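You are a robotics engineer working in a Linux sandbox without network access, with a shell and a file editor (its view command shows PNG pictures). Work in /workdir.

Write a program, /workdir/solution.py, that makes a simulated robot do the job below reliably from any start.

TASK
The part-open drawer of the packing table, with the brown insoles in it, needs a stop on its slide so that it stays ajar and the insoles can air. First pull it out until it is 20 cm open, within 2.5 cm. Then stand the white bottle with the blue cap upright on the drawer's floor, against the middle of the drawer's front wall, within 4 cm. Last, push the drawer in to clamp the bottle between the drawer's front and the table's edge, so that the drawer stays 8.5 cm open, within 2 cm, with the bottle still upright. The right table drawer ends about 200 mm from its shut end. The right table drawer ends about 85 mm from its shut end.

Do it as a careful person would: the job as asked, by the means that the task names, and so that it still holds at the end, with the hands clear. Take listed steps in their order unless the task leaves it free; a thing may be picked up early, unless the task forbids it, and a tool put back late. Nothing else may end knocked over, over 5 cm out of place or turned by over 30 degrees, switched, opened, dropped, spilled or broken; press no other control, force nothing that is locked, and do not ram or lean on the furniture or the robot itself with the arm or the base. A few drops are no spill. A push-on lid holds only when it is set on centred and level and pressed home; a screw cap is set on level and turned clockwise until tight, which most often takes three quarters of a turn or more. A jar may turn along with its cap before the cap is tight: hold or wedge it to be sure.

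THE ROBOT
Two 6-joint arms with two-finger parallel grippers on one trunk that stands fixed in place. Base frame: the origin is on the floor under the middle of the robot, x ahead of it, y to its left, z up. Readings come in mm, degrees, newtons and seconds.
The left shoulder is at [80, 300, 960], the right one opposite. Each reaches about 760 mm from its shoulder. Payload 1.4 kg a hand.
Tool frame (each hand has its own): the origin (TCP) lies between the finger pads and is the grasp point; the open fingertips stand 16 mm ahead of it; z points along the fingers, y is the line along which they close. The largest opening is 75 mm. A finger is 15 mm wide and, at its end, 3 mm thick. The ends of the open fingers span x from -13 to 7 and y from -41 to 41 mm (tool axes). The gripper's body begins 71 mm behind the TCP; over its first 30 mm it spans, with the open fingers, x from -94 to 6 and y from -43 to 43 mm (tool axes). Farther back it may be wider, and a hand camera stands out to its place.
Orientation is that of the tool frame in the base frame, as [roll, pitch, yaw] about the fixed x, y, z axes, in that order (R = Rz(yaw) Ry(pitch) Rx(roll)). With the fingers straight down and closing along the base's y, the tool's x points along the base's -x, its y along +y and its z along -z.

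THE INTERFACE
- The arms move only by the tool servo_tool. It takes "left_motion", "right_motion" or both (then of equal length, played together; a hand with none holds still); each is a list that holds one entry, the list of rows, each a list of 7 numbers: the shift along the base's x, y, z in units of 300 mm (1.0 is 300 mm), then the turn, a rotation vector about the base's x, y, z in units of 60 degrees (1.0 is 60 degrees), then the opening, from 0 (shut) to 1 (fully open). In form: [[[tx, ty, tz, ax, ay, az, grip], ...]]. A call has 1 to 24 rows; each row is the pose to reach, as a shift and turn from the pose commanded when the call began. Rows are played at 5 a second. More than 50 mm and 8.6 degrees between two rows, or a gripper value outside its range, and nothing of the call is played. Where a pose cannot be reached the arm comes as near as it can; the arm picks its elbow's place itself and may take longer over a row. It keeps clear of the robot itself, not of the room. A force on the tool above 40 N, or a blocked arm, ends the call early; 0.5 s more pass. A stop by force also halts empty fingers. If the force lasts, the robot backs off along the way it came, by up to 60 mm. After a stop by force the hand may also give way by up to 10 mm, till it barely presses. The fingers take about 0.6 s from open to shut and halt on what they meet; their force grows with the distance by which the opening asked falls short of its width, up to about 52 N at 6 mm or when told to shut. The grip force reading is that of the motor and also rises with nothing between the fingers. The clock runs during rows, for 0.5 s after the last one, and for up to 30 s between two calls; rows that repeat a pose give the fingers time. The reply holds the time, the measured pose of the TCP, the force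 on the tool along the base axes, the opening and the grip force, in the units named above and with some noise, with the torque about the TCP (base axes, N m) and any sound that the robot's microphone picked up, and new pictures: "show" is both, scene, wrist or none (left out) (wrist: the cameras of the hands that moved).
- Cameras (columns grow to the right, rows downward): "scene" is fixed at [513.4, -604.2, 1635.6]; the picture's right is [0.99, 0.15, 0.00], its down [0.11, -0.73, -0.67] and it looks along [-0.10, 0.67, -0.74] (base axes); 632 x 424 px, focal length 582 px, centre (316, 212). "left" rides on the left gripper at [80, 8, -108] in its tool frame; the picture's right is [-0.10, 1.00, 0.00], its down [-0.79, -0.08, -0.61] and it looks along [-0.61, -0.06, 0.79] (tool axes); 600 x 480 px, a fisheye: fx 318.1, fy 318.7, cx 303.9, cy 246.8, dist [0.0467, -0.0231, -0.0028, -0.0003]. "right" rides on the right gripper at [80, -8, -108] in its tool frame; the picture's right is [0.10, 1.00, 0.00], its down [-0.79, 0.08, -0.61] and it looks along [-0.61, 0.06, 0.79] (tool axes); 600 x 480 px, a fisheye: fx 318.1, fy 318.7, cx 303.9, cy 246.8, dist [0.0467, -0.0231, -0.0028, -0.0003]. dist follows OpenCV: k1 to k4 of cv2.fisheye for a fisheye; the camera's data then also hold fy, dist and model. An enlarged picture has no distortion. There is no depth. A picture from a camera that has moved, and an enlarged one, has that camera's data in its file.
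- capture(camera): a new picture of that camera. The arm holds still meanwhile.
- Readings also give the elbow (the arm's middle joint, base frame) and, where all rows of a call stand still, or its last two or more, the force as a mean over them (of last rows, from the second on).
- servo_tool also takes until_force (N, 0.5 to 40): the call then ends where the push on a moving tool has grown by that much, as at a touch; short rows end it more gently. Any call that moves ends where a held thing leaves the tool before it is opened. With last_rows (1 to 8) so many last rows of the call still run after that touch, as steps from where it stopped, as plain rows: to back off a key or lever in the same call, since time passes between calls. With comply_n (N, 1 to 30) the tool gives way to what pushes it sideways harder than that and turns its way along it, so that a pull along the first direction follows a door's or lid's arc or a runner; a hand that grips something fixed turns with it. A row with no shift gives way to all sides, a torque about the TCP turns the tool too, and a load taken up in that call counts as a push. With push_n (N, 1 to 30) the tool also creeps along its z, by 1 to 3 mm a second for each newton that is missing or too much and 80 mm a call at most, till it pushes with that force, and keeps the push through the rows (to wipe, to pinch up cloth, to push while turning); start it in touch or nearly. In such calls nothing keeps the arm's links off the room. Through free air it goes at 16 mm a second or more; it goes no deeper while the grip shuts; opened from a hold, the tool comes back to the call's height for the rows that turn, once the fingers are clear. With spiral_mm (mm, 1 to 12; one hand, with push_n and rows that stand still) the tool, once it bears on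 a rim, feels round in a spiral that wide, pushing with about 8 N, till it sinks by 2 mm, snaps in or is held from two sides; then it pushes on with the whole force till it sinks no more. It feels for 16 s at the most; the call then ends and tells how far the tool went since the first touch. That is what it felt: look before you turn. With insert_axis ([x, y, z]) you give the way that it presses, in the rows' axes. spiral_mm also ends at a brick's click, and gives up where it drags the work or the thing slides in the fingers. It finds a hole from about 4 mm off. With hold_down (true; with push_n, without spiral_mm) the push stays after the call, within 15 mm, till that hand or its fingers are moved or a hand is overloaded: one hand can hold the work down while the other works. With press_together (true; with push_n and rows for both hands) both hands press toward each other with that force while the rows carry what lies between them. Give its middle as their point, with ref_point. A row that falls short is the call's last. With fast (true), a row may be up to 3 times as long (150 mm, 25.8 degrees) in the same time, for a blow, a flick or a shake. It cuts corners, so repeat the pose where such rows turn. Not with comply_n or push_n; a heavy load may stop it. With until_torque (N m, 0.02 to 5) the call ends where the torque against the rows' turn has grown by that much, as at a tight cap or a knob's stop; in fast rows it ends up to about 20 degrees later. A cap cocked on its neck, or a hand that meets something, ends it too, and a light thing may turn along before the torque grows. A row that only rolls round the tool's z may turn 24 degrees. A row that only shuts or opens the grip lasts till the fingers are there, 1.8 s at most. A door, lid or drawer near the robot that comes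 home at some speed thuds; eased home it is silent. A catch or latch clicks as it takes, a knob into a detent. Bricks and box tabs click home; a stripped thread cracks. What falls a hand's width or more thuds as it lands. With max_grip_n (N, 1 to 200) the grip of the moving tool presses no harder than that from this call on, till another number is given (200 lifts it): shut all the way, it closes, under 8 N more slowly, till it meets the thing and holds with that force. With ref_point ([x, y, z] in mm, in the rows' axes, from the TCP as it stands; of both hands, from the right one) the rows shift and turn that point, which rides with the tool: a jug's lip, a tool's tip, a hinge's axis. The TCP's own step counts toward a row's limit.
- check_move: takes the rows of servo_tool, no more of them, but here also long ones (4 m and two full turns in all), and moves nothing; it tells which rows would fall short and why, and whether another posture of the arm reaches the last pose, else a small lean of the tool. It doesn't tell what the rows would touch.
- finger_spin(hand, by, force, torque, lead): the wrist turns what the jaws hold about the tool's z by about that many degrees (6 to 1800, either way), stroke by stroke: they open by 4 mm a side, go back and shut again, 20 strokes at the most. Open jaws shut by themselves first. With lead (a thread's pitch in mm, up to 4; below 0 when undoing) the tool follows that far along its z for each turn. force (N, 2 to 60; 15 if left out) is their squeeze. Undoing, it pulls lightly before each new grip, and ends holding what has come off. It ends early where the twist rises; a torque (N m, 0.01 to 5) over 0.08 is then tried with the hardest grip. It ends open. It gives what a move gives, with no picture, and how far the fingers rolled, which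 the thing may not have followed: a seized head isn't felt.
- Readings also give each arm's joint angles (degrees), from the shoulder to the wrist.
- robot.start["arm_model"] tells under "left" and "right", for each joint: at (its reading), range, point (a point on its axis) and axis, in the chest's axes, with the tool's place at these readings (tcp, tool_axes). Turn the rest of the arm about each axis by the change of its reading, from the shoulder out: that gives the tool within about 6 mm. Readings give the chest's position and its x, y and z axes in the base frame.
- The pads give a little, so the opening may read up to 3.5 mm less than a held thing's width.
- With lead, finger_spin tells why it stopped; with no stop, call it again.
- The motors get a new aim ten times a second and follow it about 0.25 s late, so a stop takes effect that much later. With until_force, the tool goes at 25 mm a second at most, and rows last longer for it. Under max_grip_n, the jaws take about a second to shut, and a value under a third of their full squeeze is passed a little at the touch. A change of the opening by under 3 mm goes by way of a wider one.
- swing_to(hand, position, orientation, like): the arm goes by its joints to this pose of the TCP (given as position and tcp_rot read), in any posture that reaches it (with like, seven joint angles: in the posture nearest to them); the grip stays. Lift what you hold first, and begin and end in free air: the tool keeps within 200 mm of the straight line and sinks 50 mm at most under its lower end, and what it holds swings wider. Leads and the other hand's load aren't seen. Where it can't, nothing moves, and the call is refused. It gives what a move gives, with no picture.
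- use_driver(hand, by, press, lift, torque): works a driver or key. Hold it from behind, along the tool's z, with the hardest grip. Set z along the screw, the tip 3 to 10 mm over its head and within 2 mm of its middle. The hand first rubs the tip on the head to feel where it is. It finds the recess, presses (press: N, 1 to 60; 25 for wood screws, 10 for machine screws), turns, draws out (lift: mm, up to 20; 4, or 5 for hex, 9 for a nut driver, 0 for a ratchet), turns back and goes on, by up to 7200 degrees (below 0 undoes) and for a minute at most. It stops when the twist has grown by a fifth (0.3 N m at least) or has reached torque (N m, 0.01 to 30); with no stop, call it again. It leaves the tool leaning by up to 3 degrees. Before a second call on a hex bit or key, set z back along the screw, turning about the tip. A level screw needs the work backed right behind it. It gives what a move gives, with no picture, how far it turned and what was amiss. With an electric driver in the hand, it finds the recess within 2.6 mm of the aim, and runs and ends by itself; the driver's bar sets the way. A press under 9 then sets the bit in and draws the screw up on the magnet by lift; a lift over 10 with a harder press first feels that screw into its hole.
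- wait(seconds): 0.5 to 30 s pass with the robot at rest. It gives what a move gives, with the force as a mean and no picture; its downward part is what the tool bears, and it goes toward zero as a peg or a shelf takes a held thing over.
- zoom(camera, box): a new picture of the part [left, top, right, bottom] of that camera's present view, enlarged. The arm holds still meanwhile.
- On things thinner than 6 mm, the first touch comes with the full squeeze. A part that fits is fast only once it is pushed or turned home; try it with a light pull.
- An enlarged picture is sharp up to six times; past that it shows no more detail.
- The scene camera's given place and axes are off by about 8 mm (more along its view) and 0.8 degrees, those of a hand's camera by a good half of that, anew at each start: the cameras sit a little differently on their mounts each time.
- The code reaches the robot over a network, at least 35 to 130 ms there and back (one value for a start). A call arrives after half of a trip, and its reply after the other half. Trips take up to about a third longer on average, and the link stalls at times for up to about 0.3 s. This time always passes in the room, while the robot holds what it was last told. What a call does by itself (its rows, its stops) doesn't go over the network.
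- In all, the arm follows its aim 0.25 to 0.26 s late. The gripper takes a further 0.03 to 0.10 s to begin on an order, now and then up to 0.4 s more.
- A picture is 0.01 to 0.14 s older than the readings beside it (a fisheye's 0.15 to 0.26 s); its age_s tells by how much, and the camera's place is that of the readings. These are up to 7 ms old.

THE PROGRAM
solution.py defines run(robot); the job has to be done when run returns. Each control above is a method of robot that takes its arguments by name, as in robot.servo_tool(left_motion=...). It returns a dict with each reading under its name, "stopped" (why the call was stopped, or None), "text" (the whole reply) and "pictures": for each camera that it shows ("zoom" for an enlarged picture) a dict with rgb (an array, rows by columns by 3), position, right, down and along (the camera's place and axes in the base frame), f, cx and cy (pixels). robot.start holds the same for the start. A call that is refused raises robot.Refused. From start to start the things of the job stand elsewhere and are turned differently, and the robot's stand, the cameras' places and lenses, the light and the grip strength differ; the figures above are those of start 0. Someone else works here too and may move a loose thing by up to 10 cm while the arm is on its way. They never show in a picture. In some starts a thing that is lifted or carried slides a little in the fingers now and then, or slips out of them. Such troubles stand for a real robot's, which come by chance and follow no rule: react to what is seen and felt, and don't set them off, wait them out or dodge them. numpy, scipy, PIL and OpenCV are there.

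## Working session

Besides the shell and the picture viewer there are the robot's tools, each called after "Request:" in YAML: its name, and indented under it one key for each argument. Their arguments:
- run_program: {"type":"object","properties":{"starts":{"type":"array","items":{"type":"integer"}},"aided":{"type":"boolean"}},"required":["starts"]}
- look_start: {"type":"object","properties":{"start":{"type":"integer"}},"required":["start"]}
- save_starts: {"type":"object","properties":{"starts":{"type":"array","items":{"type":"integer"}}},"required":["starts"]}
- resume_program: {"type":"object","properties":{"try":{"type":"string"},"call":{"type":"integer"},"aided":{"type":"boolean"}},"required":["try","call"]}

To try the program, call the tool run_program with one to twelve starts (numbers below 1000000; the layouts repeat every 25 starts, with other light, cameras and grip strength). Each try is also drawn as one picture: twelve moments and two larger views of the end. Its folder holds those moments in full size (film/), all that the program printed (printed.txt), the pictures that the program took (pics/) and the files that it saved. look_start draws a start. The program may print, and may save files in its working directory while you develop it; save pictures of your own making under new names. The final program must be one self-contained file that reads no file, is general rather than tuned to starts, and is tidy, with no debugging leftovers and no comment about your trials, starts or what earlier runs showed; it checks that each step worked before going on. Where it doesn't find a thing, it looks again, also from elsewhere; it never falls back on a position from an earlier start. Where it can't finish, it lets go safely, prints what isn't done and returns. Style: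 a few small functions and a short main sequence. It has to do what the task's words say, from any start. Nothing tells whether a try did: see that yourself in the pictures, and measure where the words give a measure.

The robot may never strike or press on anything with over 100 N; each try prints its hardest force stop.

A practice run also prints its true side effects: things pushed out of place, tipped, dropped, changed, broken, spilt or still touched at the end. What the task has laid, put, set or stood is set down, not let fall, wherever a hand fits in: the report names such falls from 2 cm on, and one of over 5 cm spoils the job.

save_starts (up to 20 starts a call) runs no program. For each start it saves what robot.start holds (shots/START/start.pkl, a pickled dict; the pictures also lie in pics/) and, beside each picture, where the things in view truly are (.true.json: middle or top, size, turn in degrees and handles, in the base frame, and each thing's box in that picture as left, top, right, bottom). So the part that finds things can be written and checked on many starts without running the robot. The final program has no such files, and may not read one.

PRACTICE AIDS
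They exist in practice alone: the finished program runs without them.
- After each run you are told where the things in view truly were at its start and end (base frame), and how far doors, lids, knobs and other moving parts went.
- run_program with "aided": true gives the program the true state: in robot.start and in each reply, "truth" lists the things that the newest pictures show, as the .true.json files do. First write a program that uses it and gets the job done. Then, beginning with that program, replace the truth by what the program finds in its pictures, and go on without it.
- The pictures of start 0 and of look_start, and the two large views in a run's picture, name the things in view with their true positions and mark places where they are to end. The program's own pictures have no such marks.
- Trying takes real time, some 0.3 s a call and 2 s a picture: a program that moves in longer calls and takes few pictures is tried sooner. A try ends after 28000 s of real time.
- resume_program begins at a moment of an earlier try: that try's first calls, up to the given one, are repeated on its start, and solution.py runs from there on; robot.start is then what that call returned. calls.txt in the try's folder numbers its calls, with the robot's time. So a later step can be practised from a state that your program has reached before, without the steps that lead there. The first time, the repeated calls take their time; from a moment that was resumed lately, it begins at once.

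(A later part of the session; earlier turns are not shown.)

```bash
cd /workdir && wc -l src/*.py && cat src/a_vision.py
```

```text
  407 src/a_vision.py
  118 src/b_arm.py
  311 src/c_job.py
  836 total
"""Prop the table drawer ajar with the bottle: pull it out, stand the bottle in it, push it home.

Drawer, bottle and fingers are found by fitting their outlines to the edges in the pictures.
The arms are soft, so every move is repeated until the readings or the pictures confirm it.
All lengths are in mm, all angles in degrees.
"""
from functools import partial

import cv2
import numpy as np
from scipy.spatial.transform import Rotation

UP = np.array([0.0, 0.0, 1.0])
BRIGHTER, BLUER = np.array([1, 1, 1]), np.array([-1, 0, 1])

# The furniture, in drawer axes: from the foot of the front wall's middle, x into the table, z up.
FLOOR_HEIGHT = 704.0
PANEL, PANEL_HALF, PANEL_TOP, PANEL_BOTTOM = 17.0, 250.0, 98.0, -11.0
SIDE_HALF, SIDE_THICK, SIDE_TOP, DEPTH = 232.5, 3.0, 93.0, 360.0
HANDLE, HANDLE_HALF, HANDLE_RADIUS = np.array([-51.0, 0.0, 40.0]), 71.5, 5.5
TABLE_UNDER, TABLE_TOP = 103.5, 136.0
OVERHANG = 24.5  # the table's edge lies this much less than the opening from the front wall

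# The bottle: heights over its foot with their radii, and the heights of the middles of band and cap.
BODY = np.array([[4, 28], [106, 28], [111, 27], [136, 14.5]])
CAP = np.array([[145, 16], [161, 16]])
RADIUS, BAND_HEIGHT, CAP_HEIGHT = 28.0, 88.7, 153.0

# The share of any outline that meets edges by chance, and how much more it takes to count as seen.
CHANCE = 0.15
DRAWER_SUPPORT, FIT_SUPPORT, SEARCH_SUPPORT, CLEAR_SUPPORT = 0.22, 0.17, 0.24, 0.32

# A finger's silhouette as its camera sees it, in tool axes with y counted from the pad.
FINGER = np.array([[-37, 0, -31], [-6.5, 0, 13.3], [6.1, 0, 14.1], [7.4, 2.1, 13.4], [6.9, 7.4, -13], [7.2, 23, -51]])


def unit(v):
    v = np.asarray(v, float)
    return v / np.maximum(np.linalg.norm(v, axis=-1, keepdims=True), 1e-9)


def angle_between(a, b):
    return np.degrees(np.arccos(np.clip((a * b).sum(-1), -1, 1)))


def turn(vector):
    """Rotation matrices for rotation vectors."""
    return Rotation.from_rotvec(vector, degrees=True).as_matrix()


def spin(points, matrices):
    return points @ np.swapaxes(matrices, -1, -2)


def box_distance(points, boxes):
    """Distance from each point to the nearest of the boxes, negative inside one."""
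    out = np.maximum(boxes[:, 0] - points[..., None, :], points[..., None, :] - boxes[:, 1])
    return (np.linalg.norm(np.maximum(out, 0), axis=-1) + np.minimum(out.max(-1), 0)).min(-1)


class View:
    """A picture with its camera, whose direction may be off by a turn of about slack round the pivot."""

    def __init__(self, picture):
        self.rgb = picture["rgb"]
        self.colour = cv2.GaussianBlur(np.log(self.rgb.astype(np.float32) + 20), (0, 0), 0.8)
        grey = self.colour.mean(-1, keepdims=True)
        self.image = grey + 3 * (self.colour - grey)
        self.place = np.array(picture["position"], float)
        self.axes = Rotation.from_matrix(np.transpose([picture[k] for k in ("right", "down", "along")])).as_matrix()
        self.focal = np.array([picture["f"], picture.get("fy", picture["f"])])
        self.centre = np.array([picture["cx"], picture["cy"]])
        self.lens = np.r_[picture["dist"][::-1], 1] if picture.get("model") == "fisheye" else None
        self.pivot, self.slack = self.place, 0.6
        self.free = np.zeros(self.rgb.shape[:2], np.float32)
        self.free[4:-4, 4:-4] = 1

    def project(self, points):
        p = (points - self.place) @ self.axes
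        if self.lens is None:
            return p[..., :2] / np.maximum(p[..., 2:], 1) * self.focal + self.centre
        angle = np.minimum(np.arctan2(np.linalg.norm(p[..., :2], axis=-1), p[..., 2]), 1.5)[..., None]
        return unit(p[..., :2]) * angle * np.polyval(self.lens, angle ** 2) * self.focal + self.centre

    def ray(self, pixel):
        m = (np.asarray(pixel) - self.centre) / self.focal
        if self.lens is None:
            return self.axes @ unit([*m, 1])
        angle = np.linalg.norm(m)
        for _ in range(6):
            angle = np.linalg.norm(m) / np.polyval(self.lens, angle ** 2)
        return self.axes @ [*(unit(m) * np.sin(angle)), np.cos(angle)]

    def correct(self, rotation):
        self.place, self.axes = self.pivot + turn(rotation) @ (self.place - self.pivot), turn(rotation) @ self.axes

    def hide(self, corners):
        """Disregard the part of the picture that a convex body with these corners covers."""
        cv2.fillConvexPoly(self.free, cv2.convexHull(self.project(corners).astype(np.int32)), 0)


def sample(image, pixels):
    maps = pixels.reshape(-1, pixels.shape[-2], 2).astype(np.float32)
    return cv2.remap(image, maps, None, cv2.INTER_LINEAR).reshape(pixels.shape[:-1] + image.shape[2:])


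def trace(view, outline, poses):
    """Pixels, normals, weights and tints of an outline in each pose.

    An outline gives points, their directions along the edge, which of them show, and as tints the
    change of colour that is to be expected across the edge, if any.
    """
    points, along, shown, tints = outline(view, np.atleast_2d(poses))
    pixels = view.project(points)
    tangent = unit(view.project(points + along) - pixels)
    broadside = np.linalg.norm(np.cross(along, unit(points - view.place)), axis=-1)
    return pixels, tangent[..., ::-1] * [1, -1], shown * broadside * sample(view.free, pixels), tints


def support(view, outline, poses, blur=1.0):
    """For each pose, how much better than by chance the outline lies on like-directed edges of the picture."""
    smooth = cv2.GaussianBlur(view.image, (0, 0), blur)
    slopes = [cv2.Sobel(smooth, -1, *order) * blur / 8 for order in ((1, 0), (0, 1))]
    scores = []
    for batch in np.array_split(np.atleast_2d(poses), 1 + len(np.atleast_2d(poses)) // 1000):
        pixels, normal, shown, tints = trace(view, outline, batch)
        gx, gy = (sample(slope, pixels) for slope in slopes)
        across = gx * normal[..., :1] + gy * normal[..., 1:]
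        total = np.sqrt((gx ** 2 + gy ** 2).sum(-1))
        match = (np.linalg.norm(across, axis=-1) / (total + 1e-6)) ** 8 * total / (total + 0.02)
        match *= (across * tints).sum(-1) >= 0
        scores.append(((match - CHANCE) * shown).mean(-1) / np.sqrt(shown.mean(-1) + 1e-6))
    return np.concatenate(scores)


def edge_offsets(view, pixels, normal, tints, reach):
    """How far along its normal each pixel finds an edge, and how distinct that edge is."""
    steps = np.arange(-reach - 1.5, reach + 1.6, 0.5)
    profile = sample(view.image, pixels[:, None] + steps[:, None] * normal[:, None])
    change = profile[:, 4:] - profile[:, :-4]
    size = np.linalg.norm(change, axis=-1) * ((change * tints[:, None]).sum(-1) >= 0)
    left, middle, right, steps = size[:, :-2], size[:, 1:-1], size[:, 2:], steps[3:-3]
    merit = (middle >= left) * (middle > right) * middle / (middle + 0.15)
    pick = np.arange(len(pixels)), np.argmax(merit * np.exp(-0.7 * (steps / reach) ** 2), axis=1)
    fraction = (right - left)[pick] / np.maximum((2 * middle - left - right)[pick], 1e-6)
    return steps[pick[1]] + 0.25 * np.clip(fraction, -1, 1), merit[pick]


def refine(view, outline, pose, guess, spread):
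    """Pull an outline onto the nearby edges; the guess and its spread hold what these leave open."""
    for reach in (8, 6, 4, 3, 2, 2):
        pixels, normal, shown, tints = trace(view, outline, np.vstack([pose, pose + 0.01 * np.diag(spread)]))
        offsets, merit = edge_offsets(view, pixels[0], normal[0], tints, reach)
        slopes = 100 * ((pixels[1:] - pixels[0]) * normal[0]).sum(-1)
        step = np.zeros(len(pose))
        for scale in (reach / 2, reach / 3, reach / 4):
            weighted = slopes * 0.3 * merit * shown[0] / (1 + ((offsets - step @ slopes) / scale) ** 2)
            step = np.linalg.solve(weighted @ slopes.T + np.eye(len(pose)), weighted @ offsets + (guess - pose) / spread)
        pose = pose + step * spread
    return pose


def scatter(poses, spread, count):
    poses = np.atleast_2d(poses)
    noise = np.random.default_rng(0).normal(size=(count, *poses.shape))
    return np.vstack([poses, *(poses + spread * noise)])


def best_fit(view, outline, trials, spread, guess=None):
    """Shake and refine the most promising trial poses. Gives the best pose and its support."""
    for blur, shake in ((4, 0.4), (2.5, 0.2)):
        trials = scatter(trials[np.argsort(-support(view, outline, trials, blur))[:40]], shake * spread, 30)
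    trials = trials[np.argsort(-support(view, outline, trials, 2))[:100:10]]
    fits = np.array([refine(view, outline, trial, trial if guess is None else guess, spread) for trial in trials])
    scores = support(view, outline, fits)
    return fits[np.argmax(scores)], scores.max()


def fit_near(view, outline, guess, spread):
    return best_fit(view, outline, scatter(guess, spread, 3000), spread, guess)


def strokes(lines, spacing):
    """Points along lines (from, to, mark), with their directions and marks."""
    points, along, marks = [], [], []
    for start, end, mark in lines:
        way = np.subtract(end, start)
        count = max(3, int(np.linalg.norm(way) / spacing))
        points += [start + way * (i + 0.5) / count for i in range(count)]
        along += [unit(way)] * count
        marks += [mark] * count
    return np.array(points), np.array(along), np.array(marks)


class Drawer:
    """Where the drawer is and how far it is open."""

    def __init__(self, pose):
        self.pose = np.array(pose[:5], float)
        self.origin, self.opening = self.pose[:3], self.pose[4]
        self.axes = turn(UP * self.pose[3])
        self.inward, self.edge = self.axes[:, 0], self.opening - OVERHANG

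    def point(self, local):
        return self.origin + spin(np.asarray(local, float), self.axes)

    def local(self, points):
        return (points - self.origin) @ self.axes

    def opened_to(self, opening):
        return Drawer([*self.point([self.opening - opening, 0, 0]), self.pose[3], opening])

    def boxes(self):
        """Floor, front panel, side walls and table top as pairs of corners in drawer axes."""
        inner = SIDE_HALF - SIDE_THICK
        return np.array([[[0, -inner, -50], [DEPTH, inner, 0]],
                         [[-PANEL, -PANEL_HALF, PANEL_BOTTOM], [0, PANEL_HALF, PANEL_TOP]],
                         [[0, -SIDE_HALF, -5], [DEPTH, -inner, SIDE_TOP]],
                         [[0, inner, -5], [DEPTH, SIDE_HALF, SIDE_TOP]],
                         [[self.edge, -1000, TABLE_UNDER], [1000, 1000, TABLE_TOP]]])

    def in_sight(self, eye, points):
        """Which points, in drawer axes like the eye, the furniture does not cover."""
        boxes = self.boxes()[1:] + [[1], [-1]]
        crossings = (boxes - eye[..., None, None, :]) / (points - eye + 1e-6)[..., None, None, :]
        enter, leave = crossings.min(-2).max(-1), crossings.max(-2).min(-1)
        return ~((enter < leave) & (enter < 1) & (leave > 0)).any(-1)


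def drawer_lines():
    """The edges of the furniture. A "lit" edge is brighter on its left, seen from above."""
    rim = [(-PANEL, PANEL_HALF), (-PANEL, -PANEL_HALF), (0, -PANEL_HALF), (0, PANEL_HALF)]
    lines = [((*rim[i - 1], PANEL_TOP), (*rim[i], PANEL_TOP), "lit") for i in range(4)]
    lines += [((-PANEL, -PANEL_HALF, PANEL_BOTTOM), (-PANEL, PANEL_HALF, PANEL_BOTTOM), "plain")]
    lines += [((0, -400, z), (0, 400, z), "table") for z in (TABLE_UNDER, TABLE_TOP)]
    for s in (-1, 1):
        lines += [((-PANEL, s * PANEL_HALF, PANEL_BOTTOM), (-PANEL, s * PANEL_HALF, PANEL_TOP), "plain")] * 2
        lines += [(*((2, s * SIDE_HALF, SIDE_TOP), (170, s * SIDE_HALF, SIDE_TOP))[::-s], "lit")] * 2
        lines += [(HANDLE + [0, s * 60, 0], HANDLE - [0, s * 60, 0], "rod")] * 2
        lines += [(*(HANDLE + [10, s * HANDLE_HALF, 0], HANDLE + [32, s * HANDLE_HALF, 0])[::k], "rod") for k in (-1, 1)]
    return strokes(lines, 18)


DRAWER_POINTS, DRAWER_ALONG, DRAWER_MARKS = drawer_lines()


def drawer_outline(view, poses):
    """Poses: the drawer's origin, its yaw, its opening, and the turn that corrects the camera."""
    axes, fix = turn(poses[:, 3:4] * UP), turn(-poses[:, 5:])
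    typical = Drawer(np.median(poses, axis=0))
    eye = typical.local(view.place)
    flank = unit(np.cross(DRAWER_ALONG, DRAWER_POINTS - eye)) * HANDLE_RADIUS * (DRAWER_MARKS == "rod")[:, None]
    shift = np.outer(DRAWER_MARKS == "table", [1, 0, 0])
    shown = typical.in_sight(eye, DRAWER_POINTS + shift * typical.edge)
    local = DRAWER_POINTS + flank + shift * (poses[:, 4, None, None] - OVERHANG)
    points = view.pivot + spin(poses[:, None, :3] + spin(local, axes) - view.pivot, fix)
    return points, spin(DRAWER_ALONG, fix @ axes), shown, np.outer(DRAWER_MARKS == "lit", BRIGHTER)


def fit_drawer(view, drawer):
    """The drawer near its last known pose, or None. Also corrects the view's direction."""
    spread = np.r_[10, 10, 8, 0.3, 6, [view.slack] * 3]
    pose, score = fit_near(view, drawer_outline, np.r_[drawer.pose, 0, 0, 0], spread)
    if score < DRAWER_SUPPORT:
        return None
    view.correct(pose[5:])
    return Drawer(pose)


def search_drawer(view):
    """The part-open drawer anywhere before the robot, or None."""
    grid = np.meshgrid(np.arange(240, 720, 10), np.arange(-300, 301, 30), FLOOR_HEIGHT, np.arange(-15, 16, 3), 150, 0, 0, 0)
    spread = np.r_[12, 25, 6, 2.5, 25, [view.slack] * 3]
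    pose, score = best_fit(view, drawer_outline, np.reshape(grid, (8, -1)).T, spread)
    openings = pose + np.outer(np.arange(60, 340, 2) - pose[4], np.eye(8)[4])
    pose = openings[np.argmax(support(view, drawer_outline, openings, 1.5))]
    return fit_drawer(view, Drawer(pose))


def tool_pose(reply, hand):
    axes = Rotation.from_euler("xyz", reply[hand + "_tcp_rot"], degrees=True).as_matrix()
    return np.array(reply[hand + "_position"], float), axes


def finger_corners(gap):
    return [((FINGER + [0, gap / 2, 0]) * [1, side, 1])[::side] for side in (-1, 1)]


def mount_error(reply, hand):
    """How far the hand's camera sits from its given place, in tool axes, judged by the fingers."""
    tcp, axes = tool_pose(reply, hand)
    fingers = finger_corners(reply[hand + "_finger_gap"])
    points, along, dark = strokes([(a, b, True) for f in fingers for a, b in zip(f, f[1:])], 4)

    def outline(view, errors):
        return tcp + spin(points - errors[:, None], axes), spin(along, axes), dark, np.outer(dark, BRIGHTER)

    return fit_near(View(reply["pictures"][hand]), outline, np.zeros(3), np.full(3, 4.5))


def hand_view(reply, hand, error):
    """The picture of a hand's camera, put in its true place and without the gripper."""
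    view = View(reply["pictures"][hand])
    tcp, axes = tool_pose(reply, hand)
    view.place, view.pivot, view.slack = view.place + axes @ error, tcp, 3.0
    body = [(x, y, z) for x, z in ((0, -66), (0, -125)) for y in (-64, -30, 0, 30, 64)]
    for part in [*finger_corners(reply[hand + "_finger_gap"]), body]:
        view.hide(tcp + spin(np.vstack([part, part * np.array([1, 1, 0]) + [0, 0, -66]]), axes))
    view.free = cv2.erode(view.free, np.ones((7, 7)))
    return view


def bottle_lines():
    """Rows of height, radius, the tapers below and above, and bearing: along the two flanks, then round the rims."""
    sides = [(a, b, (b[1] - a[1]) / (b[0] - a[0])) for part in (BODY, CAP, CAP) for a, b in zip(part, part[1:])]
    points, _, tapers = strokes(sides, 5)
    flanks = [(*point, taper, taper, side) for point, taper in zip(points, tapers) for side in (-1, 1)]
    rims = [(2, 27, 50, 0), (BAND_HEIGHT - 4.7, RADIUS, 0, 0), (BAND_HEIGHT + 4.7, RADIUS, 0, 0), (109, 27.7, 0, -0.5), (140, 16, 0, 0), (*CAP[1], 0, -50)]
    rims = [(*rim, bearing) for rim in rims for bearing in range(-170, 180, 20)]
    return np.array(flanks + rims), np.arange(len(flanks + rims)) < len(flanks)


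BOTTLE_LINES, BOTTLE_FLANKS = bottle_lines()
BOTTLE_TINTS = BOTTLE_FLANKS[:, None] * np.where(BOTTLE_LINES[:, :1] > 140, BLUER, BRIGHTER * (BOTTLE_LINES[:, :1] > 108))


def bottle_outline(view, poses, drawer=None):
    """Poses: the middle of the cap and the direction of the axis, from the foot to the cap."""
    height, radius, below, above, bearing = BOTTLE_LINES.T
    axis = unit(poses[:, None, 3:])
    foot = poses[:, None, :3] - CAP_HEIGHT * axis
    eye_height = ((view.place - foot) * axis).sum(-1)
    facing = view.place - foot - eye_height[..., None] * axis
    lower, upper = ((radius - taper * (height - eye_height)) / np.linalg.norm(facing, axis=-1) for taper in (below, above))
    angle = np.where(BOTTLE_FLANKS, bearing * np.arccos(np.clip(lower, -1, 1)), np.radians(bearing))
    outward = unit(facing) * np.cos(angle)[..., None] + np.cross(axis, unit(facing)) * np.sin(angle)[..., None]
    points = foot + height[:, None] * axis + radius[:, None] * outward
    lower_seen, upper_seen = np.cos(angle) > lower, np.cos(angle) > upper
    rim_seen = np.where(above == -0.5, lower_seen ^ upper_seen, np.where(above == below, np.cos(angle) > lower + 0.3, lower_seen | upper_seen))
    shown = np.where(BOTTLE_FLANKS, np.abs(lower) < 1, rim_seen)
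    if drawer:
        shown &= drawer.in_sight(drawer.local(view.place), drawer.local(points))
    along = np.where(BOTTLE_FLANKS[:, None], bearing[:, None] * unit(axis + below[:, None] * outward), np.cross(axis, outward))
    return points, along, shown, BOTTLE_TINTS


class Bottle:
    """Where the bottle is and how it leans, with the drawer as the same picture shows it."""

    def __init__(self, pose, drawer, score=0):
        self.cap, self.axis, self.drawer, self.score = np.array(pose[:3]), unit(pose[3:]), drawer, score
        self.foot, self.tilt = self.cap - CAP_HEIGHT * self.axis, angle_between(self.axis, UP)


def tealness(colours):
    red, green, blue = np.moveaxis(colours, -1, 0)
    return (green - red) * ((green - red > 0.2) & (blue - green > -0.05) & (blue - green < 0.5 * (green - red)))


def painted(view, poses):
    """Which poses have teal where their cap is and white on their shoulder."""
    axis = unit(poses[:, None, 3:])
    facing = unit(np.cross(np.cross(axis, view.place - poses[:, None, :3]), axis))
    spots = poses[:, None, :3] + axis * [[0], [5], [-32], [-48]] + facing * [[14], [8], [22], [28]]
    colours = sample(view.colour, view.project(spots))
    cap, shoulder = colours[:, :2], colours[:, 2:]
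    white = (np.ptp(shoulder, axis=-1) < 0.2) & (shoulder[..., 0] > cap[..., :1].min(1) + 0.5)
    return (tealness(cap) > 0).any(1) & white.all(1)


def fit_bottle(view, drawer, guess, spread=12):
    """The bottle near this pose, or None."""
    pose, score = fit_near(view, partial(bottle_outline, drawer=drawer), guess, np.repeat([spread, 0.07], 3))
    return Bottle(pose, drawer, score) if score > FIT_SUPPORT else None


def resting(drawer, poses, slack):
    """How plausibly the bottle rests in each pose: standing, lying or propped up, and clear of the walls."""
    cap, axis = drawer.local(poses[:, :3]), unit(poses[:, 3:]) @ drawer.axes
    lowest = cap[:, 2] - CAP_HEIGHT * axis[:, 2] - RADIUS * np.linalg.norm(axis[:, :2], axis=1)
    body = cap[:, None] + axis[:, None] * (np.array([[28], [65], [105], [130], [150]]) - CAP_HEIGHT)
    room = box_distance(body, drawer.boxes()[1:]) - [RADIUS, RADIUS, RADIUS, 18, 16]
    x, y = body[:, 1, 0], np.abs(body[:, 1, 1])
    on_table = (lowest > TABLE_TOP / 2) & (x > drawer.edge) & (x < drawer.edge + 400) & (y < 600)
    in_drawer = (x > 0) & (x < DEPTH) & (y < SIDE_HALF)
    unsteady = 1.5 * CAP_HEIGHT * np.minimum(np.linalg.norm(axis[:, :2], axis=1), np.abs(axis[:, 2]))
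    propped = 1.5 * np.abs(room[:, 2:].min(1)) + 0.5 * slack
    faults = [lowest - TABLE_TOP * on_table, np.minimum(room.min(1), 0), np.minimum(unsteady, propped) / 1.5]
    return (on_table | in_drawer) * np.exp(-np.square(faults).sum(0) / (2 * slack) ** 2)


def search_bottle(view, drawer, slack=15):
    """The bottle, standing, leaning or lying, with its cap at one of the teal patches, or None."""
    teal = tealness(view.colour) * view.free
    count, patches, _, centres = cv2.connectedComponentsWithStats(np.uint8(teal > 0))
    strongest = np.argsort(-np.bincount(patches.ravel(), teal.ravel()))[:min(6, count - 1)]
    caps = [view.place + far * view.ray(centres[i]) for i in strongest for far in np.geomspace(100, 1800, 130)]
    axes = [UP] + [turn(UP * yaw) @ turn([0, tilt, 0]) @ UP for tilt in range(15, 91, 15) for yaw in range(0, 360, 10)]
    trials = np.c_[np.repeat(np.reshape(caps, (-1, 3)), len(axes), 0), np.tile(axes, (len(caps), 1))]

    def outline(view, poses):
        points, along, shown, tints = bottle_outline(view, poses, drawer)
        return points, along, shown * (resting(drawer, poses, slack) * painted(view, poses))[:, None], tints

    trials = trials[resting(drawer, trials, slack) > 0.7]
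    pose, score = best_fit(view, outline, trials, np.repeat([8, 0.12], 3)) if len(trials) else (None, 0)
    return Bottle(pose, drawer, score) if score > SEARCH_SUPPORT else None
```

```bash
cd /workdir && cat src/b_arm.py src/c_job.py
```

```text
TRAVEL_HEIGHT = FLOOR_HEIGHT + 200
CAMERA = np.array([80.0, 0.0, -108.0])  # in tool axes


class Unfinished(Exception):
    """A step of the job could not be done."""


def pointing(yaw, dip):
    """Tool axes for fingers that head along yaw and dip below the level, with the camera underneath."""
    return turn(UP * yaw) @ turn([0, 90 + dip, 0])


def bearing(direction):
    return np.degrees(np.arctan2(direction[1], direction[0]))


def turn_between(old, new):
    return Rotation.from_matrix(new @ np.swapaxes(old, -1, -2)).as_rotvec(degrees=True)


def gripper_points(gap):
    """Points on the fingers, the gripper's body and the camera, in tool axes."""
    sections = [(-13, 3, 16), (-25, 8, -13), (-55, 23, -51), (-70, 23, -68)]
    rings = [[(x, side * (gap / 2 + y), z) for x, y in ((7, 0), (7, thick), (back, thick), (back, 0))]
             for side in (-1, 1) for back, thick, z in sections]
    lines = [(a, b, 0) for i in (0, 1, 2, 4, 5, 6) for a, b in zip(rings[i], rings[i + 1])]
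    rings = [[(7, -50, z), (7, 50, z), (-94, 50, z), (-94, -50, z)] for z in (-71, -100, -150, -200)]
    rings += [[(x, y, -108 + z) for x, y in ((65, -22), (65, 22), (98, 22), (98, -22))] for z in (-14, 14)]
    lines += [(ring[i - 1], ring[i], 0) for ring in rings for i in range(4)] + [((0, 0, -120), (80, 0, -108), 0)]
    return np.vstack([strokes(lines, 14)[0], [line[0] for line in lines]])


def clearance(drawer, tcps, axes, gap):
    """For each pose of the gripper, how far it stays from the furniture."""
    points = drawer.local(np.asarray(tcps)[..., None, :] + spin(gripper_points(gap), axes))
    handle = HANDLE + np.array([[[-6, -HANDLE_HALF - 6, -6], [40, HANDLE_HALF + 6, 6]]])
    return box_distance(points, np.vstack([drawer.boxes(), handle])).min(-1)


class Arm:
    """One arm with its gripper and camera."""

    def __init__(self, robot, hand):
        self.robot, self.hand, self.side, self.opening = robot, hand, 1 if hand == "left" else -1, 1.0
        self.read(robot.start)
        self.home = self.tcp, self.axes
        self.mount = mount_error(robot.start, hand)[0]

    def read(self, reply):
        self.reply, self.gap = reply, reply[self.hand + "_finger_gap"]
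        self.tcp, self.axes = tool_pose(reply, self.hand)

    def strain(self, tcps, axes):
        """For each pose, how much too near their ends the joints come; infinite where out of reach."""
        start = self.robot.start
        model = {name: np.array(value, float) for name, value in start["arm_model"][self.hand].items()}
        chest = np.transpose(start["chest axes"])
        tcps, axes = (tcps - np.array(start["chest position"])) @ chest, chest.T @ axes
        angles, (low, high) = np.tile(model["at"], (len(axes), 1)), model["range"].T
        for _ in range(25):
            rotation, shift, joints = np.eye(3), np.zeros(3), []
            for axis, point, angle in zip(model["axis"], model["point"], (angles - model["at"]).T):
                joints.append((rotation @ axis, rotation @ point + shift))
                rotation = rotation @ turn(np.outer(angle, axis))
                shift = joints[-1][1] - rotation @ point
            tcp = rotation @ model["tcp"] + shift
            miss = np.c_[tcps - tcp, 3 * turn_between(rotation @ model["tool_axes"].T, axes)]
            slopes = np.stack([np.c_[np.radians(np.cross(axis, tcp - point)), 3 * axis + 0 * tcp] for axis, point in joints], 1)
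            step = np.linalg.solve(slopes @ slopes.transpose(0, 2, 1) + 0.3 * np.eye(7), slopes @ miss[..., None])
            angles = np.clip(angles + np.clip(step[..., 0], -15, 15), low + [2, 2, 0, 18, 2, 2, 2], high)
        excess = np.maximum(low + [15, 15, 0, 55, 15, 15, 15] - angles, angles - high + [15, 15, 0, 15, 15, 15, 15])
        return np.where(np.linalg.norm(miss, axis=1) < 2, np.maximum(excess, 0).sum(1), np.inf)

    def motion(self, steps):
        return {self.hand + "_motion": [[[*map(float, step / np.repeat([300, 60], 3)), self.opening] for step in steps]]}

    def shift(self, shift, rotation=(0, 0, 0), pace=40, **options):
        """Command a straight move, at so many mm a row. Tells whether it ran to its end."""
        rows = int(np.ceil(max(1, np.linalg.norm(shift) / pace, np.linalg.norm(rotation) / 7.5)))
        step = np.r_[shift, rotation] / rows
        for count in map(len, np.array_split(range(rows), 1 + (rows - 1) // 23)):
            steps = np.outer([*range(1, count + 1), count], step)
            self.read(self.robot.servo_tool(**self.motion(steps), **options))
            if self.reply["stopped"]:
                return False
        return True

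    def move(self, tcp, axes=None, pace=40, within=4.0, tries=3):
        """Go to a pose, and make up for what the soft joints fall short. Tells whether it got near."""
        for _ in range(tries):
            rotation = np.zeros(3) if axes is None else turn_between(self.axes, axes)
            if not self.shift(tcp - self.tcp, rotation, pace) or np.linalg.norm(tcp - self.tcp) > 45:
                return False
            if np.linalg.norm(tcp - self.tcp) < within:
                break
        return True

    def travel(self, tcp, axes):
        """Go to a pose by way of a height that clears the drawer and what is in it."""
        if self.tcp[2] < TRAVEL_HEIGHT - 20:
            self.move(np.r_[self.tcp[:2], TRAVEL_HEIGHT], tries=1)
        if tcp[2] < TRAVEL_HEIGHT - 20:
            self.move(np.r_[tcp[:2], TRAVEL_HEIGHT], axes, tries=1)
        return self.move(tcp, axes, tries=2)

    def park(self):
        if np.linalg.norm(self.tcp - self.home[0]) > 25:
            self.travel(*self.home)

    def grip(self, opening, force=200):
        self.opening = opening
        self.read(self.robot.servo_tool(**self.motion(np.zeros((5, 6))), max_grip_n=force))

    def look(self):
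        return hand_view({**self.reply, "pictures": self.robot.capture(camera=self.hand)["pictures"]}, self.hand, self.mount)


PULLED, CLAMPED, WIDE_OPEN = 200.0, 85.0, 300.0
GRIP_HEIGHT = 150.0  # the bottle is taken by its cap, which stands out above the drawer's walls
TIPPED = 15.0  # a bottle that leans more than this does not stand
GRASPS = np.array([pointing(yaw, dip) for yaw in range(0, 360, 10) for dip in range(-30, 211, 10)])


class Bench:
    """The two arms and the drawer."""

    def __init__(self, robot):
        self.robot, self.drawer = robot, None
        self.arms = [Arm(robot, "right"), Arm(robot, "left")]

    def scene(self):
        return View(self.robot.capture(camera="scene")["pictures"]["scene"])

    def other(self, arm):
        return self.arms[arm is self.arms[0]]

    def park(self):
        for arm in self.arms:
            arm.park()

    def peer(self, arm):
        """A picture along the inside of the front wall."""
        arm.opening = 1.0
        arm.travel(self.drawer.point([45, arm.side * 170, 205]), pointing(self.drawer.pose[3] - arm.side * 90, 58))
        return arm.look()

    def views(self):
        """Pictures of the drawer and the table from one place after another."""
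        self.park()
        yield self.scene()
        for arm in self.arms:
            yield self.peer(arm)
            arm.travel(self.drawer.point([self.drawer.edge - 130, arm.side * 130, 330]), pointing(-arm.side * 25, 40))
            yield arm.look()
            arm.park()


def find_drawer(bench):
    bench.park()
    for attempt in range(1, 4):
        bench.drawer, confirmed = search_drawer(bench.scene()), False
        for arm in bench.arms:
            seen = bench.drawer and fit_drawer(arm.look(), bench.drawer)
            if seen:
                bench.drawer, confirmed = seen, True
        if confirmed:
            return
        for arm in bench.arms:
            arm.move(arm.home[0] + attempt * np.array([-30, 50 * arm.side, 0]))
    raise Unfinished("the drawer was not found")


def sight_bottle(bench, view, last=None):
    """The bottle anywhere in the view or, with its cap hidden, where it was last seen; else None."""
    drawer = fit_drawer(view, bench.drawer)
    bottle = search_bottle(view, drawer) if drawer else search_bottle(view, bench.drawer, slack=30)
    if drawer and last and not bottle:
        return fit_bottle(view, drawer, np.r_[drawer.point(last.drawer.local(last.cap)), last.axis], 8)
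    return bottle


def find_bottle(bench):
    """The first clear sighting of the bottle, else the best one, else None."""
    sightings = []
    for view in bench.views():
        sightings += filter(None, [sight_bottle(bench, view)])
        if sightings and sightings[-1].score > CLEAR_SUPPORT:
            break
    return max(sightings, key=lambda bottle: bottle.score, default=None)


def upon(axis):
    """The shortest turn that lays the upward direction along axis."""
    return turn(unit(np.cross(UP, axis)) * angle_between(UP, axis))


def heading(arm, point):
    """The bearing of a point from the arm's shoulder."""
    return bearing(point - [0, arm.home[0][1], 0])


def rate_poses(arm, drawer, options, cost, route, gap):
    """Add to the cost of each choice of tool axes where the route is cramped or hard for the arm."""
    room = np.min([clearance(drawer, tcp, options, gap) for tcp in route], axis=0)
    cost = cost - 4 * np.minimum(room, 15) - 6 * np.minimum(room, 3)
    cost[(room < -8) | (cost > 150)] = np.inf
    for tcp, most in ((route[-1], np.inf), (route[0], 60), (route[-1] + 80 * UP, 60)):
        left = np.isfinite(cost)
        if left.any():
            cost[left] += np.minimum(arm.strain(np.broadcast_to(tcp, (len(cost), 3))[left], options[left]), most)
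    return cost


def slide(bench, opening, within):
    """Take the drawer by its handle and bring it to an opening, or as near as it goes."""
    ends = np.array([bench.drawer.point(HANDLE), bench.drawer.opened_to(opening).point(HANDLE)])
    arm = min(bench.arms, key=lambda arm: np.linalg.norm(ends[0] - arm.home[0]))
    leans = [bench.drawer.axes @ turn([0, -19, 0]) @ pointing(-arm.side * 90, dip) for dip in (73, 83, 63, 93, 53)]
    axes = min(leans, key=lambda axes: arm.strain(ends, np.array([axes, axes])).sum())
    bench.park()
    arm.opening = 0.55
    arm.travel(ends[0] - 130 * axes[:, 2], axes)
    for attempt in range(4):
        seen = fit_drawer(arm.look(), bench.drawer) or bench.drawer
        if seen is not bench.drawer and abs(seen.opening - opening) < within:
            bench.drawer = bench.drawer.opened_to(seen.opening)
            return arm.park()
        way = seen.inward * (seen.opening - opening)
        arm.move(seen.point(HANDLE), axes, pace=20)
        arm.grip(0)
        begin = arm.tcp
        if 7 < arm.gap < 18:
            arm.move(begin + way, pace=10, tries=2 if opening < CLAMPED else 3)
            bench.drawer = bench.drawer.opened_to(seen.opening - (arm.tcp - begin) @ seen.inward)
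            arm.shift(-12 * unit(way))
        arm.grip(0.55)
        arm.move(arm.tcp - 130 * axes[:, 2], axes, tries=2)
    raise Unfinished(f"the drawer is {bench.drawer.opening:.0f} mm open instead of {opening:.0f} mm")


def pinch(bottle, axes, back=0):
    """Where the tool has the cap in the middle of its pads, or so far back from there."""
    return bottle.cap + 3.5 * axes[..., 0] - back * axes[..., 2]


def jaw_opening(bottle):
    return 0.62 if bottle.tilt > TIPPED else 1.0


def plan_grasp(arms, bottle, near=None):
    """The arm and the tool axes, if wanted near given ones, that take the cap best, or twice None."""
    drawer, options = bottle.drawer, upon(bottle.axis if bottle.tilt > TIPPED else UP) @ GRASPS
    options = options[(options[:, 2, 2] < 0.05) & (np.abs(options[:, 2, 1]) < 0.6)]
    if near is not None:
        options = options[np.argsort(np.linalg.norm(turn_between(near, options), axis=1))[:40]]
    route = [pinch(bottle, options, back) for back in (100, 60, 30, 0)]
    marks = drawer.local(bottle.cap - np.outer([0, 50, 100], bottle.axis))
    hidden = 1 - drawer.in_sight(drawer.local(route[1] + options @ CAMERA)[:, None], marks).mean(1) * (bottle.tilt > TIPPED)
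    costs = []
    for arm in arms:
        wish = pointing(heading(arm, bottle.cap), 30 + 0.6 * bottle.tilt)[:, 2]
        cost = rate_poses(arm, drawer, options, angle_between(wish, options[..., 2]) + 60 * hidden, route, 75 * jaw_opening(bottle))
        costs.append(cost + 0.2 * np.linalg.norm(bottle.cap - arm.home[0]))
    arm, option = np.unravel_index(np.argmin(costs), np.shape(costs))
    return (arms[arm], options[option]) if np.isfinite(np.min(costs)) else (None, None)


def close_in(bench, arm, axes, bottle):
    """Bring the open fingers round the cap, looking on the way. Gives the bottle as last seen, or None."""
    arm.opening = jaw_opening(bottle)
    arm.travel(np.maximum(pinch(bottle, axes, 120), [-np.inf, -np.inf, TRAVEL_HEIGHT]), axes)
    bottle = sight_bottle(bench, arm.look(), bottle)
    axes = bottle and plan_grasp([arm], bottle, axes)[1]
    if axes is None:
        return None
    arm.opening = jaw_opening(bottle)
    for back in (100, 45, 0) if bottle.tilt < TIPPED else (100, 60):
        if not arm.move(pinch(bottle, axes, back), axes, pace=20, within=3):
            return None
        seen = fit_bottle(arm.look(), bottle.drawer, np.r_[bottle.cap, bottle.axis])
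        if seen is None and bottle.tilt < TIPPED:
            return None
        bottle = seen or bottle
    return bottle if arm.move(pinch(bottle, axes, -3 * (bottle.tilt > TIPPED)), axes, pace=15, within=2, tries=4) else None


def felt_drawer(bench, arm, bottle):
    """The drawer at the height at which the arm that has its fingers round the cap reads it."""
    tilt = np.radians(bottle.tilt * (bottle.tilt > TIPPED))
    surface = arm.tcp[2] - GRIP_HEIGHT * np.cos(tilt) - RADIUS * np.sin(tilt)
    on_table = surface > bench.drawer.origin[2] + TABLE_TOP / 2
    return Drawer([*bench.drawer.origin[:2], surface - TABLE_TOP * on_table, *bench.drawer.pose[3:]]), on_table


def holds(arm):
    return arm.opening == 0 and 22 < arm.gap < 36


def raise_upright(arm, drawer, bottle, on_table):
    """Raise a tipped bottle by its cap, held so lightly that it swings round and keeps its foot down."""
    arm.grip(0, force=5)
    x, y, _ = drawer.local(bottle.foot)
    place = [drawer.edge + np.clip(x - drawer.edge, 50, 80), y, TABLE_TOP] if on_table else [90, np.clip(y, -60, 10), 0]
    begin, end, axes = arm.tcp, drawer.point(place) + GRIP_HEIGHT * UP, arm.axes
    lean, yaw = np.reshape(np.meshgrid([15, 5, -5, -15, -25], range(-45, 46, 15)), (2, -1))
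    options = turn(np.outer(yaw, UP)) @ turn(np.outer(lean, unit(np.cross(bottle.axis, UP)))) @ axes
    rotation = turn_between(axes, options[np.argmin(rate_poses(arm, drawer, options, np.abs(yaw) / 2 - lean, [end], arm.gap))])
    for part in (0.25, 0.45, 0.65, 0.85, 1):
        if holds(arm):
            shares = [1 - np.cos(part * np.pi / 2)] * 2 + [np.sin(part * np.pi / 2)]
            arm.move(begin + (end - begin) * shares, turn(rotation * part ** 2) @ axes, pace=12, within=10, tries=2)
    lower(arm, arm.tcp[2] - end[2])


def carry_in(arm, drawer, on_table):
    """Lift the bottle and take it to hang over the drawer's floor, clear of the walls."""
    route = drawer.point([[70, 0, GRIP_HEIGHT + 45], [45, 0, GRIP_HEIGHT + 25], [RADIUS, 0, GRIP_HEIGHT]])
    options = turn(np.outer(range(-60, 61, 5), UP)) @ arm.axes
    costs = rate_poses(arm, drawer, options, angle_between(options[..., 1], pointing(heading(arm, route[-1]), 0)[:, 1]), route, arm.gap)
    axes = options[np.argmin(costs)] if np.isfinite(costs.min()) else arm.axes
    height = route[-1, 2] + (TABLE_TOP + 30 if on_table else 35)
    for tcp, axes in ((np.r_[arm.tcp[:2], height], arm.axes), (np.r_[route[0, :2], height + 10], axes), (route[0], axes)):
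        if holds(arm):
            arm.move(tcp, axes, pace=20, within=10, tries=2)


def line_up(bench, arm, drawer):
    """Steer the hanging bottle upright to the front wall by the other hand's camera. Gives its foot's height."""
    watcher = bench.other(arm)
    view = bench.peer(watcher)
    seen = fit_drawer(view, bench.drawer) or bench.drawer
    place, axes, offset = view.place, view.axes, seen.origin - drawer.origin + (CAP_HEIGHT - GRIP_HEIGHT) * UP
    for x, height in ((45, 30), (RADIUS + 5, 22), (RADIUS, 18), (RADIUS, 18)):
        view.place, view.axes = place, axes
        bottle = fit_bottle(view, seen, np.r_[arm.tcp + offset, UP], 8) or Bottle(np.r_[arm.tcp + offset, UP], seen)
        offset = (offset + bottle.cap - arm.tcp) / 2
        cap, foot = seen.local(bottle.cap), seen.local(bottle.foot)
        if not holds(arm) or max(abs(cap[0] - x), abs(foot[0] - x)) < 3 and x < RADIUS + 3:
            break
        way = [x - cap[0], -drawer.local(arm.tcp)[1], height - foot[2]]
        arm.move(arm.tcp + drawer.axes @ way, upon(bottle.axis).T @ arm.axes, pace=8, within=3, tries=2)
        view = watcher.look()
    return seen.local(arm.tcp + offset)[2] - CAP_HEIGHT


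def lower(arm, height):
    """Go down in ever shorter steps until the floor takes the bottle."""
    floor = arm.tcp[2] - height
    for _ in range(16):
        above = arm.tcp[2] - floor
        step = np.clip(above / 2, 2.5, 10)
        if above < -15 or not holds(arm) or not arm.shift(-step * UP, pace=4):
            return
        if above < 8 and arm.tcp[2] - floor > above - 0.4 * step:
            return


def let_go(arm):
    arm.grip(0.9)
    arm.move(arm.tcp - 30 * arm.axes[:, 2] + 50 * UP, pace=20, tries=1)
    arm.park()


def move_bottle(bench, arm, axes, bottle):
    """Take the bottle and set it down by the front wall. Tells whether it stayed in the hand."""
    bench.park()
    bottle = close_in(bench, arm, axes, bottle)
    if bottle is None:
        return False
    drawer, on_table = felt_drawer(bench, arm, bottle)
    if bottle.tilt > TIPPED:
        raise_upright(arm, drawer, bottle, on_table)
        let_go(arm)
        return False
    arm.grip(0)
    carry_in(arm, drawer, on_table)
    if holds(arm):
        lower(arm, line_up(bench, arm, drawer))
    held = holds(arm)
    let_go(arm)
    return held


def in_place(bottle):
    x, y, z = bottle.drawer.local(bottle.foot)
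    return bottle.tilt < 10 and x < RADIUS + 20 and abs(y) < 28 and abs(z) < 15


def stands(bench, view):
    """Whether the view shows the bottle standing against the middle of the front wall."""
    drawer = fit_drawer(view, bench.drawer)
    bottle = drawer and fit_bottle(view, drawer, np.r_[drawer.point([RADIUS + 5, 0, CAP_HEIGHT]), UP], 8)
    return bool(bottle) and in_place(bottle)


def stand_bottle(bench):
    """Take the bottle from wherever it is to the front wall, until it is seen standing there."""
    for attempt in range(10):
        bottle = find_bottle(bench)
        if bottle and in_place(bottle):
            return
        arm, axes = plan_grasp(bench.arms, bottle) if bottle else (None, None)
        if arm is None and bench.drawer.opening > WIDE_OPEN - 25:
            raise Unfinished("the bottle is out of sight or out of reach")
        if arm is None:
            slide(bench, WIDE_OPEN, 25)
        elif move_bottle(bench, arm, axes, bottle) and stands(bench, bench.other(arm).look()):
            return
        find_drawer(bench)
        if bench.drawer.opening < PULLED - 15:
            slide(bench, PULLED, 10)
    raise Unfinished("the bottle does not stand against the front wall")


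def run(robot):
    bench = Bench(robot)
    try:
        find_drawer(bench)
        slide(bench, PULLED, 10)
        stand_bottle(bench)
        slide(bench, CLAMPED - 10, 18)
        if not any(stands(bench, view) for view in bench.views()):
            raise Unfinished("the bottle is not clamped upright")
    except Unfinished as reason:
        print("Not done:", reason)
    bench.park()
```

```bash
cd /workdir && cat mk.sh dev/drop.py dev/check.py dev/s.sh dev/plan.py && cat src/a_vision.py src/b_arm.py src/c_job.py > solution.py && python -c "import solution"
```

```text
#!/bin/bash
cat src/a_vision.py src/b_arm.py src/c_job.py dev/hook.py dev/watch.py "$@" > solution.py
# deliberate drop during the first carry, and truth as a stand-in where the search is wrong
_carry=carry_in; _DROPS=[1]
def carry_in(arm,drawer,on_table):
    if not _DROPS[0]: return _carry(arm,drawer,on_table)
    _DROPS[0]-=1; rng=np.random.default_rng(int(abs(arm.tcp).sum()*1000)+SEED)
    a=arm.tcp+35*UP; b=np.r_[drawer.point([70,0,0])[:2],a[2]]; c=drawer.point([70,0,215])
    arm.move(a,pace=20,within=10,tries=2); u=rng.uniform(*SPAN)
    arm.move(a+(b-a)*min(u,1)+(c-b)*max(u-1,0),pace=20,within=10,tries=1)
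    say('>> DROP',u); arm.grip(.7); arm.grip(0)
SEED=1; SPAN=(.15,1.5)
_search=search_bottle
def search_bottle(view,drawer,slack=15):
    r=_search(view,drawer,slack); D,B=_true()
    if r and B and not (np.linalg.norm(r.cap-B.cap)<45 and r.axis@B.axis>.94): say('   WRONG')
    return r
#!/bin/bash
python dev/sum.py "$@" | sed 's/PLAN_GRASP //g; s/FIND_BOTTLE //; s/,y_z,-\?0.0,/,/g; s/yaw,//g; s/SLIDE(200) //; s/,dip,/d/g; s/,room,/r/g; s/,y_z,/y/g; s/ the held thing left the too/lost/; s/CLOSE_IN/CI/; s/RAISE_UPRIGHT/RAISE/; s/CARRY_IN LINE_UP/CARRY/' | grep -v '^ *$' | cut -c1-${W:-220} | awk -v M=${M:-12} '/=====/{n=0} {n++} n==1||(n>3&&n<=M+3)'
exec(open('dev/sim.py').read())
def show(d,cap,foot):
    cap,foot=d.point(cap),d.point(foot); b=Bottle(np.r_[cap,cap-foot],d); t=time.time(); arm,ax=plan_grasp([R,L],b)
    if arm is None: return 'None'
    room=min(clearance(d,pinch(b,ax,k),ax,75*jaw_opening(b)) for k in (100,60,30,0))
    return f"{arm.hand[0]} dip{-np.degrees(np.arcsin(ax[2,2])):.0f} yz{ax[2,1]:.1f} cam{'top' if ax[:,0]@b.axis>0 else 'foot'} room{room:.0f} st{arm.strain(pinch(b,ax)[None],ax[None])[0]:.0f}"
if __name__=='__main__':
  for hx,hy,cap,foot in [(432,30,(130,-213,27),(169,-65,27)),(432,80,(24,156,27),(93,20,27)),(482,30,(83,-199,28),(87,-46,28)),(432,-20,(61,-187,28),(65,-34,28)),(482,80,(-2,-28,120),(112,-20,18)),(432,30,(157,-168,28),(84,-33,28)),(482,80,(35,137,28),(115,6,28)),(432,30,(28,-200,28),(28,-47,28)),(432,30,(28,120,28),(28,-33,28)),(432,30,(10,0,28),(163,0,28)),(432,30,(158,0,28),(5,0,28)),(432,30,(168,-20,135),(62,-20,20)),(432,30,(236,-47,289),(236,-47,136)),(482,30,(236,-76,289),(236,-76,136)),(482,80,(222,-51,289),(222,-51,136)),(432,30,(90,-20,153),(90,-20,0)),(432,30,(230,-190,164),(230,-37,164))]:
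    print(hx,hy,cap,foot,show(dr(hx,hy,200),cap,foot))
```

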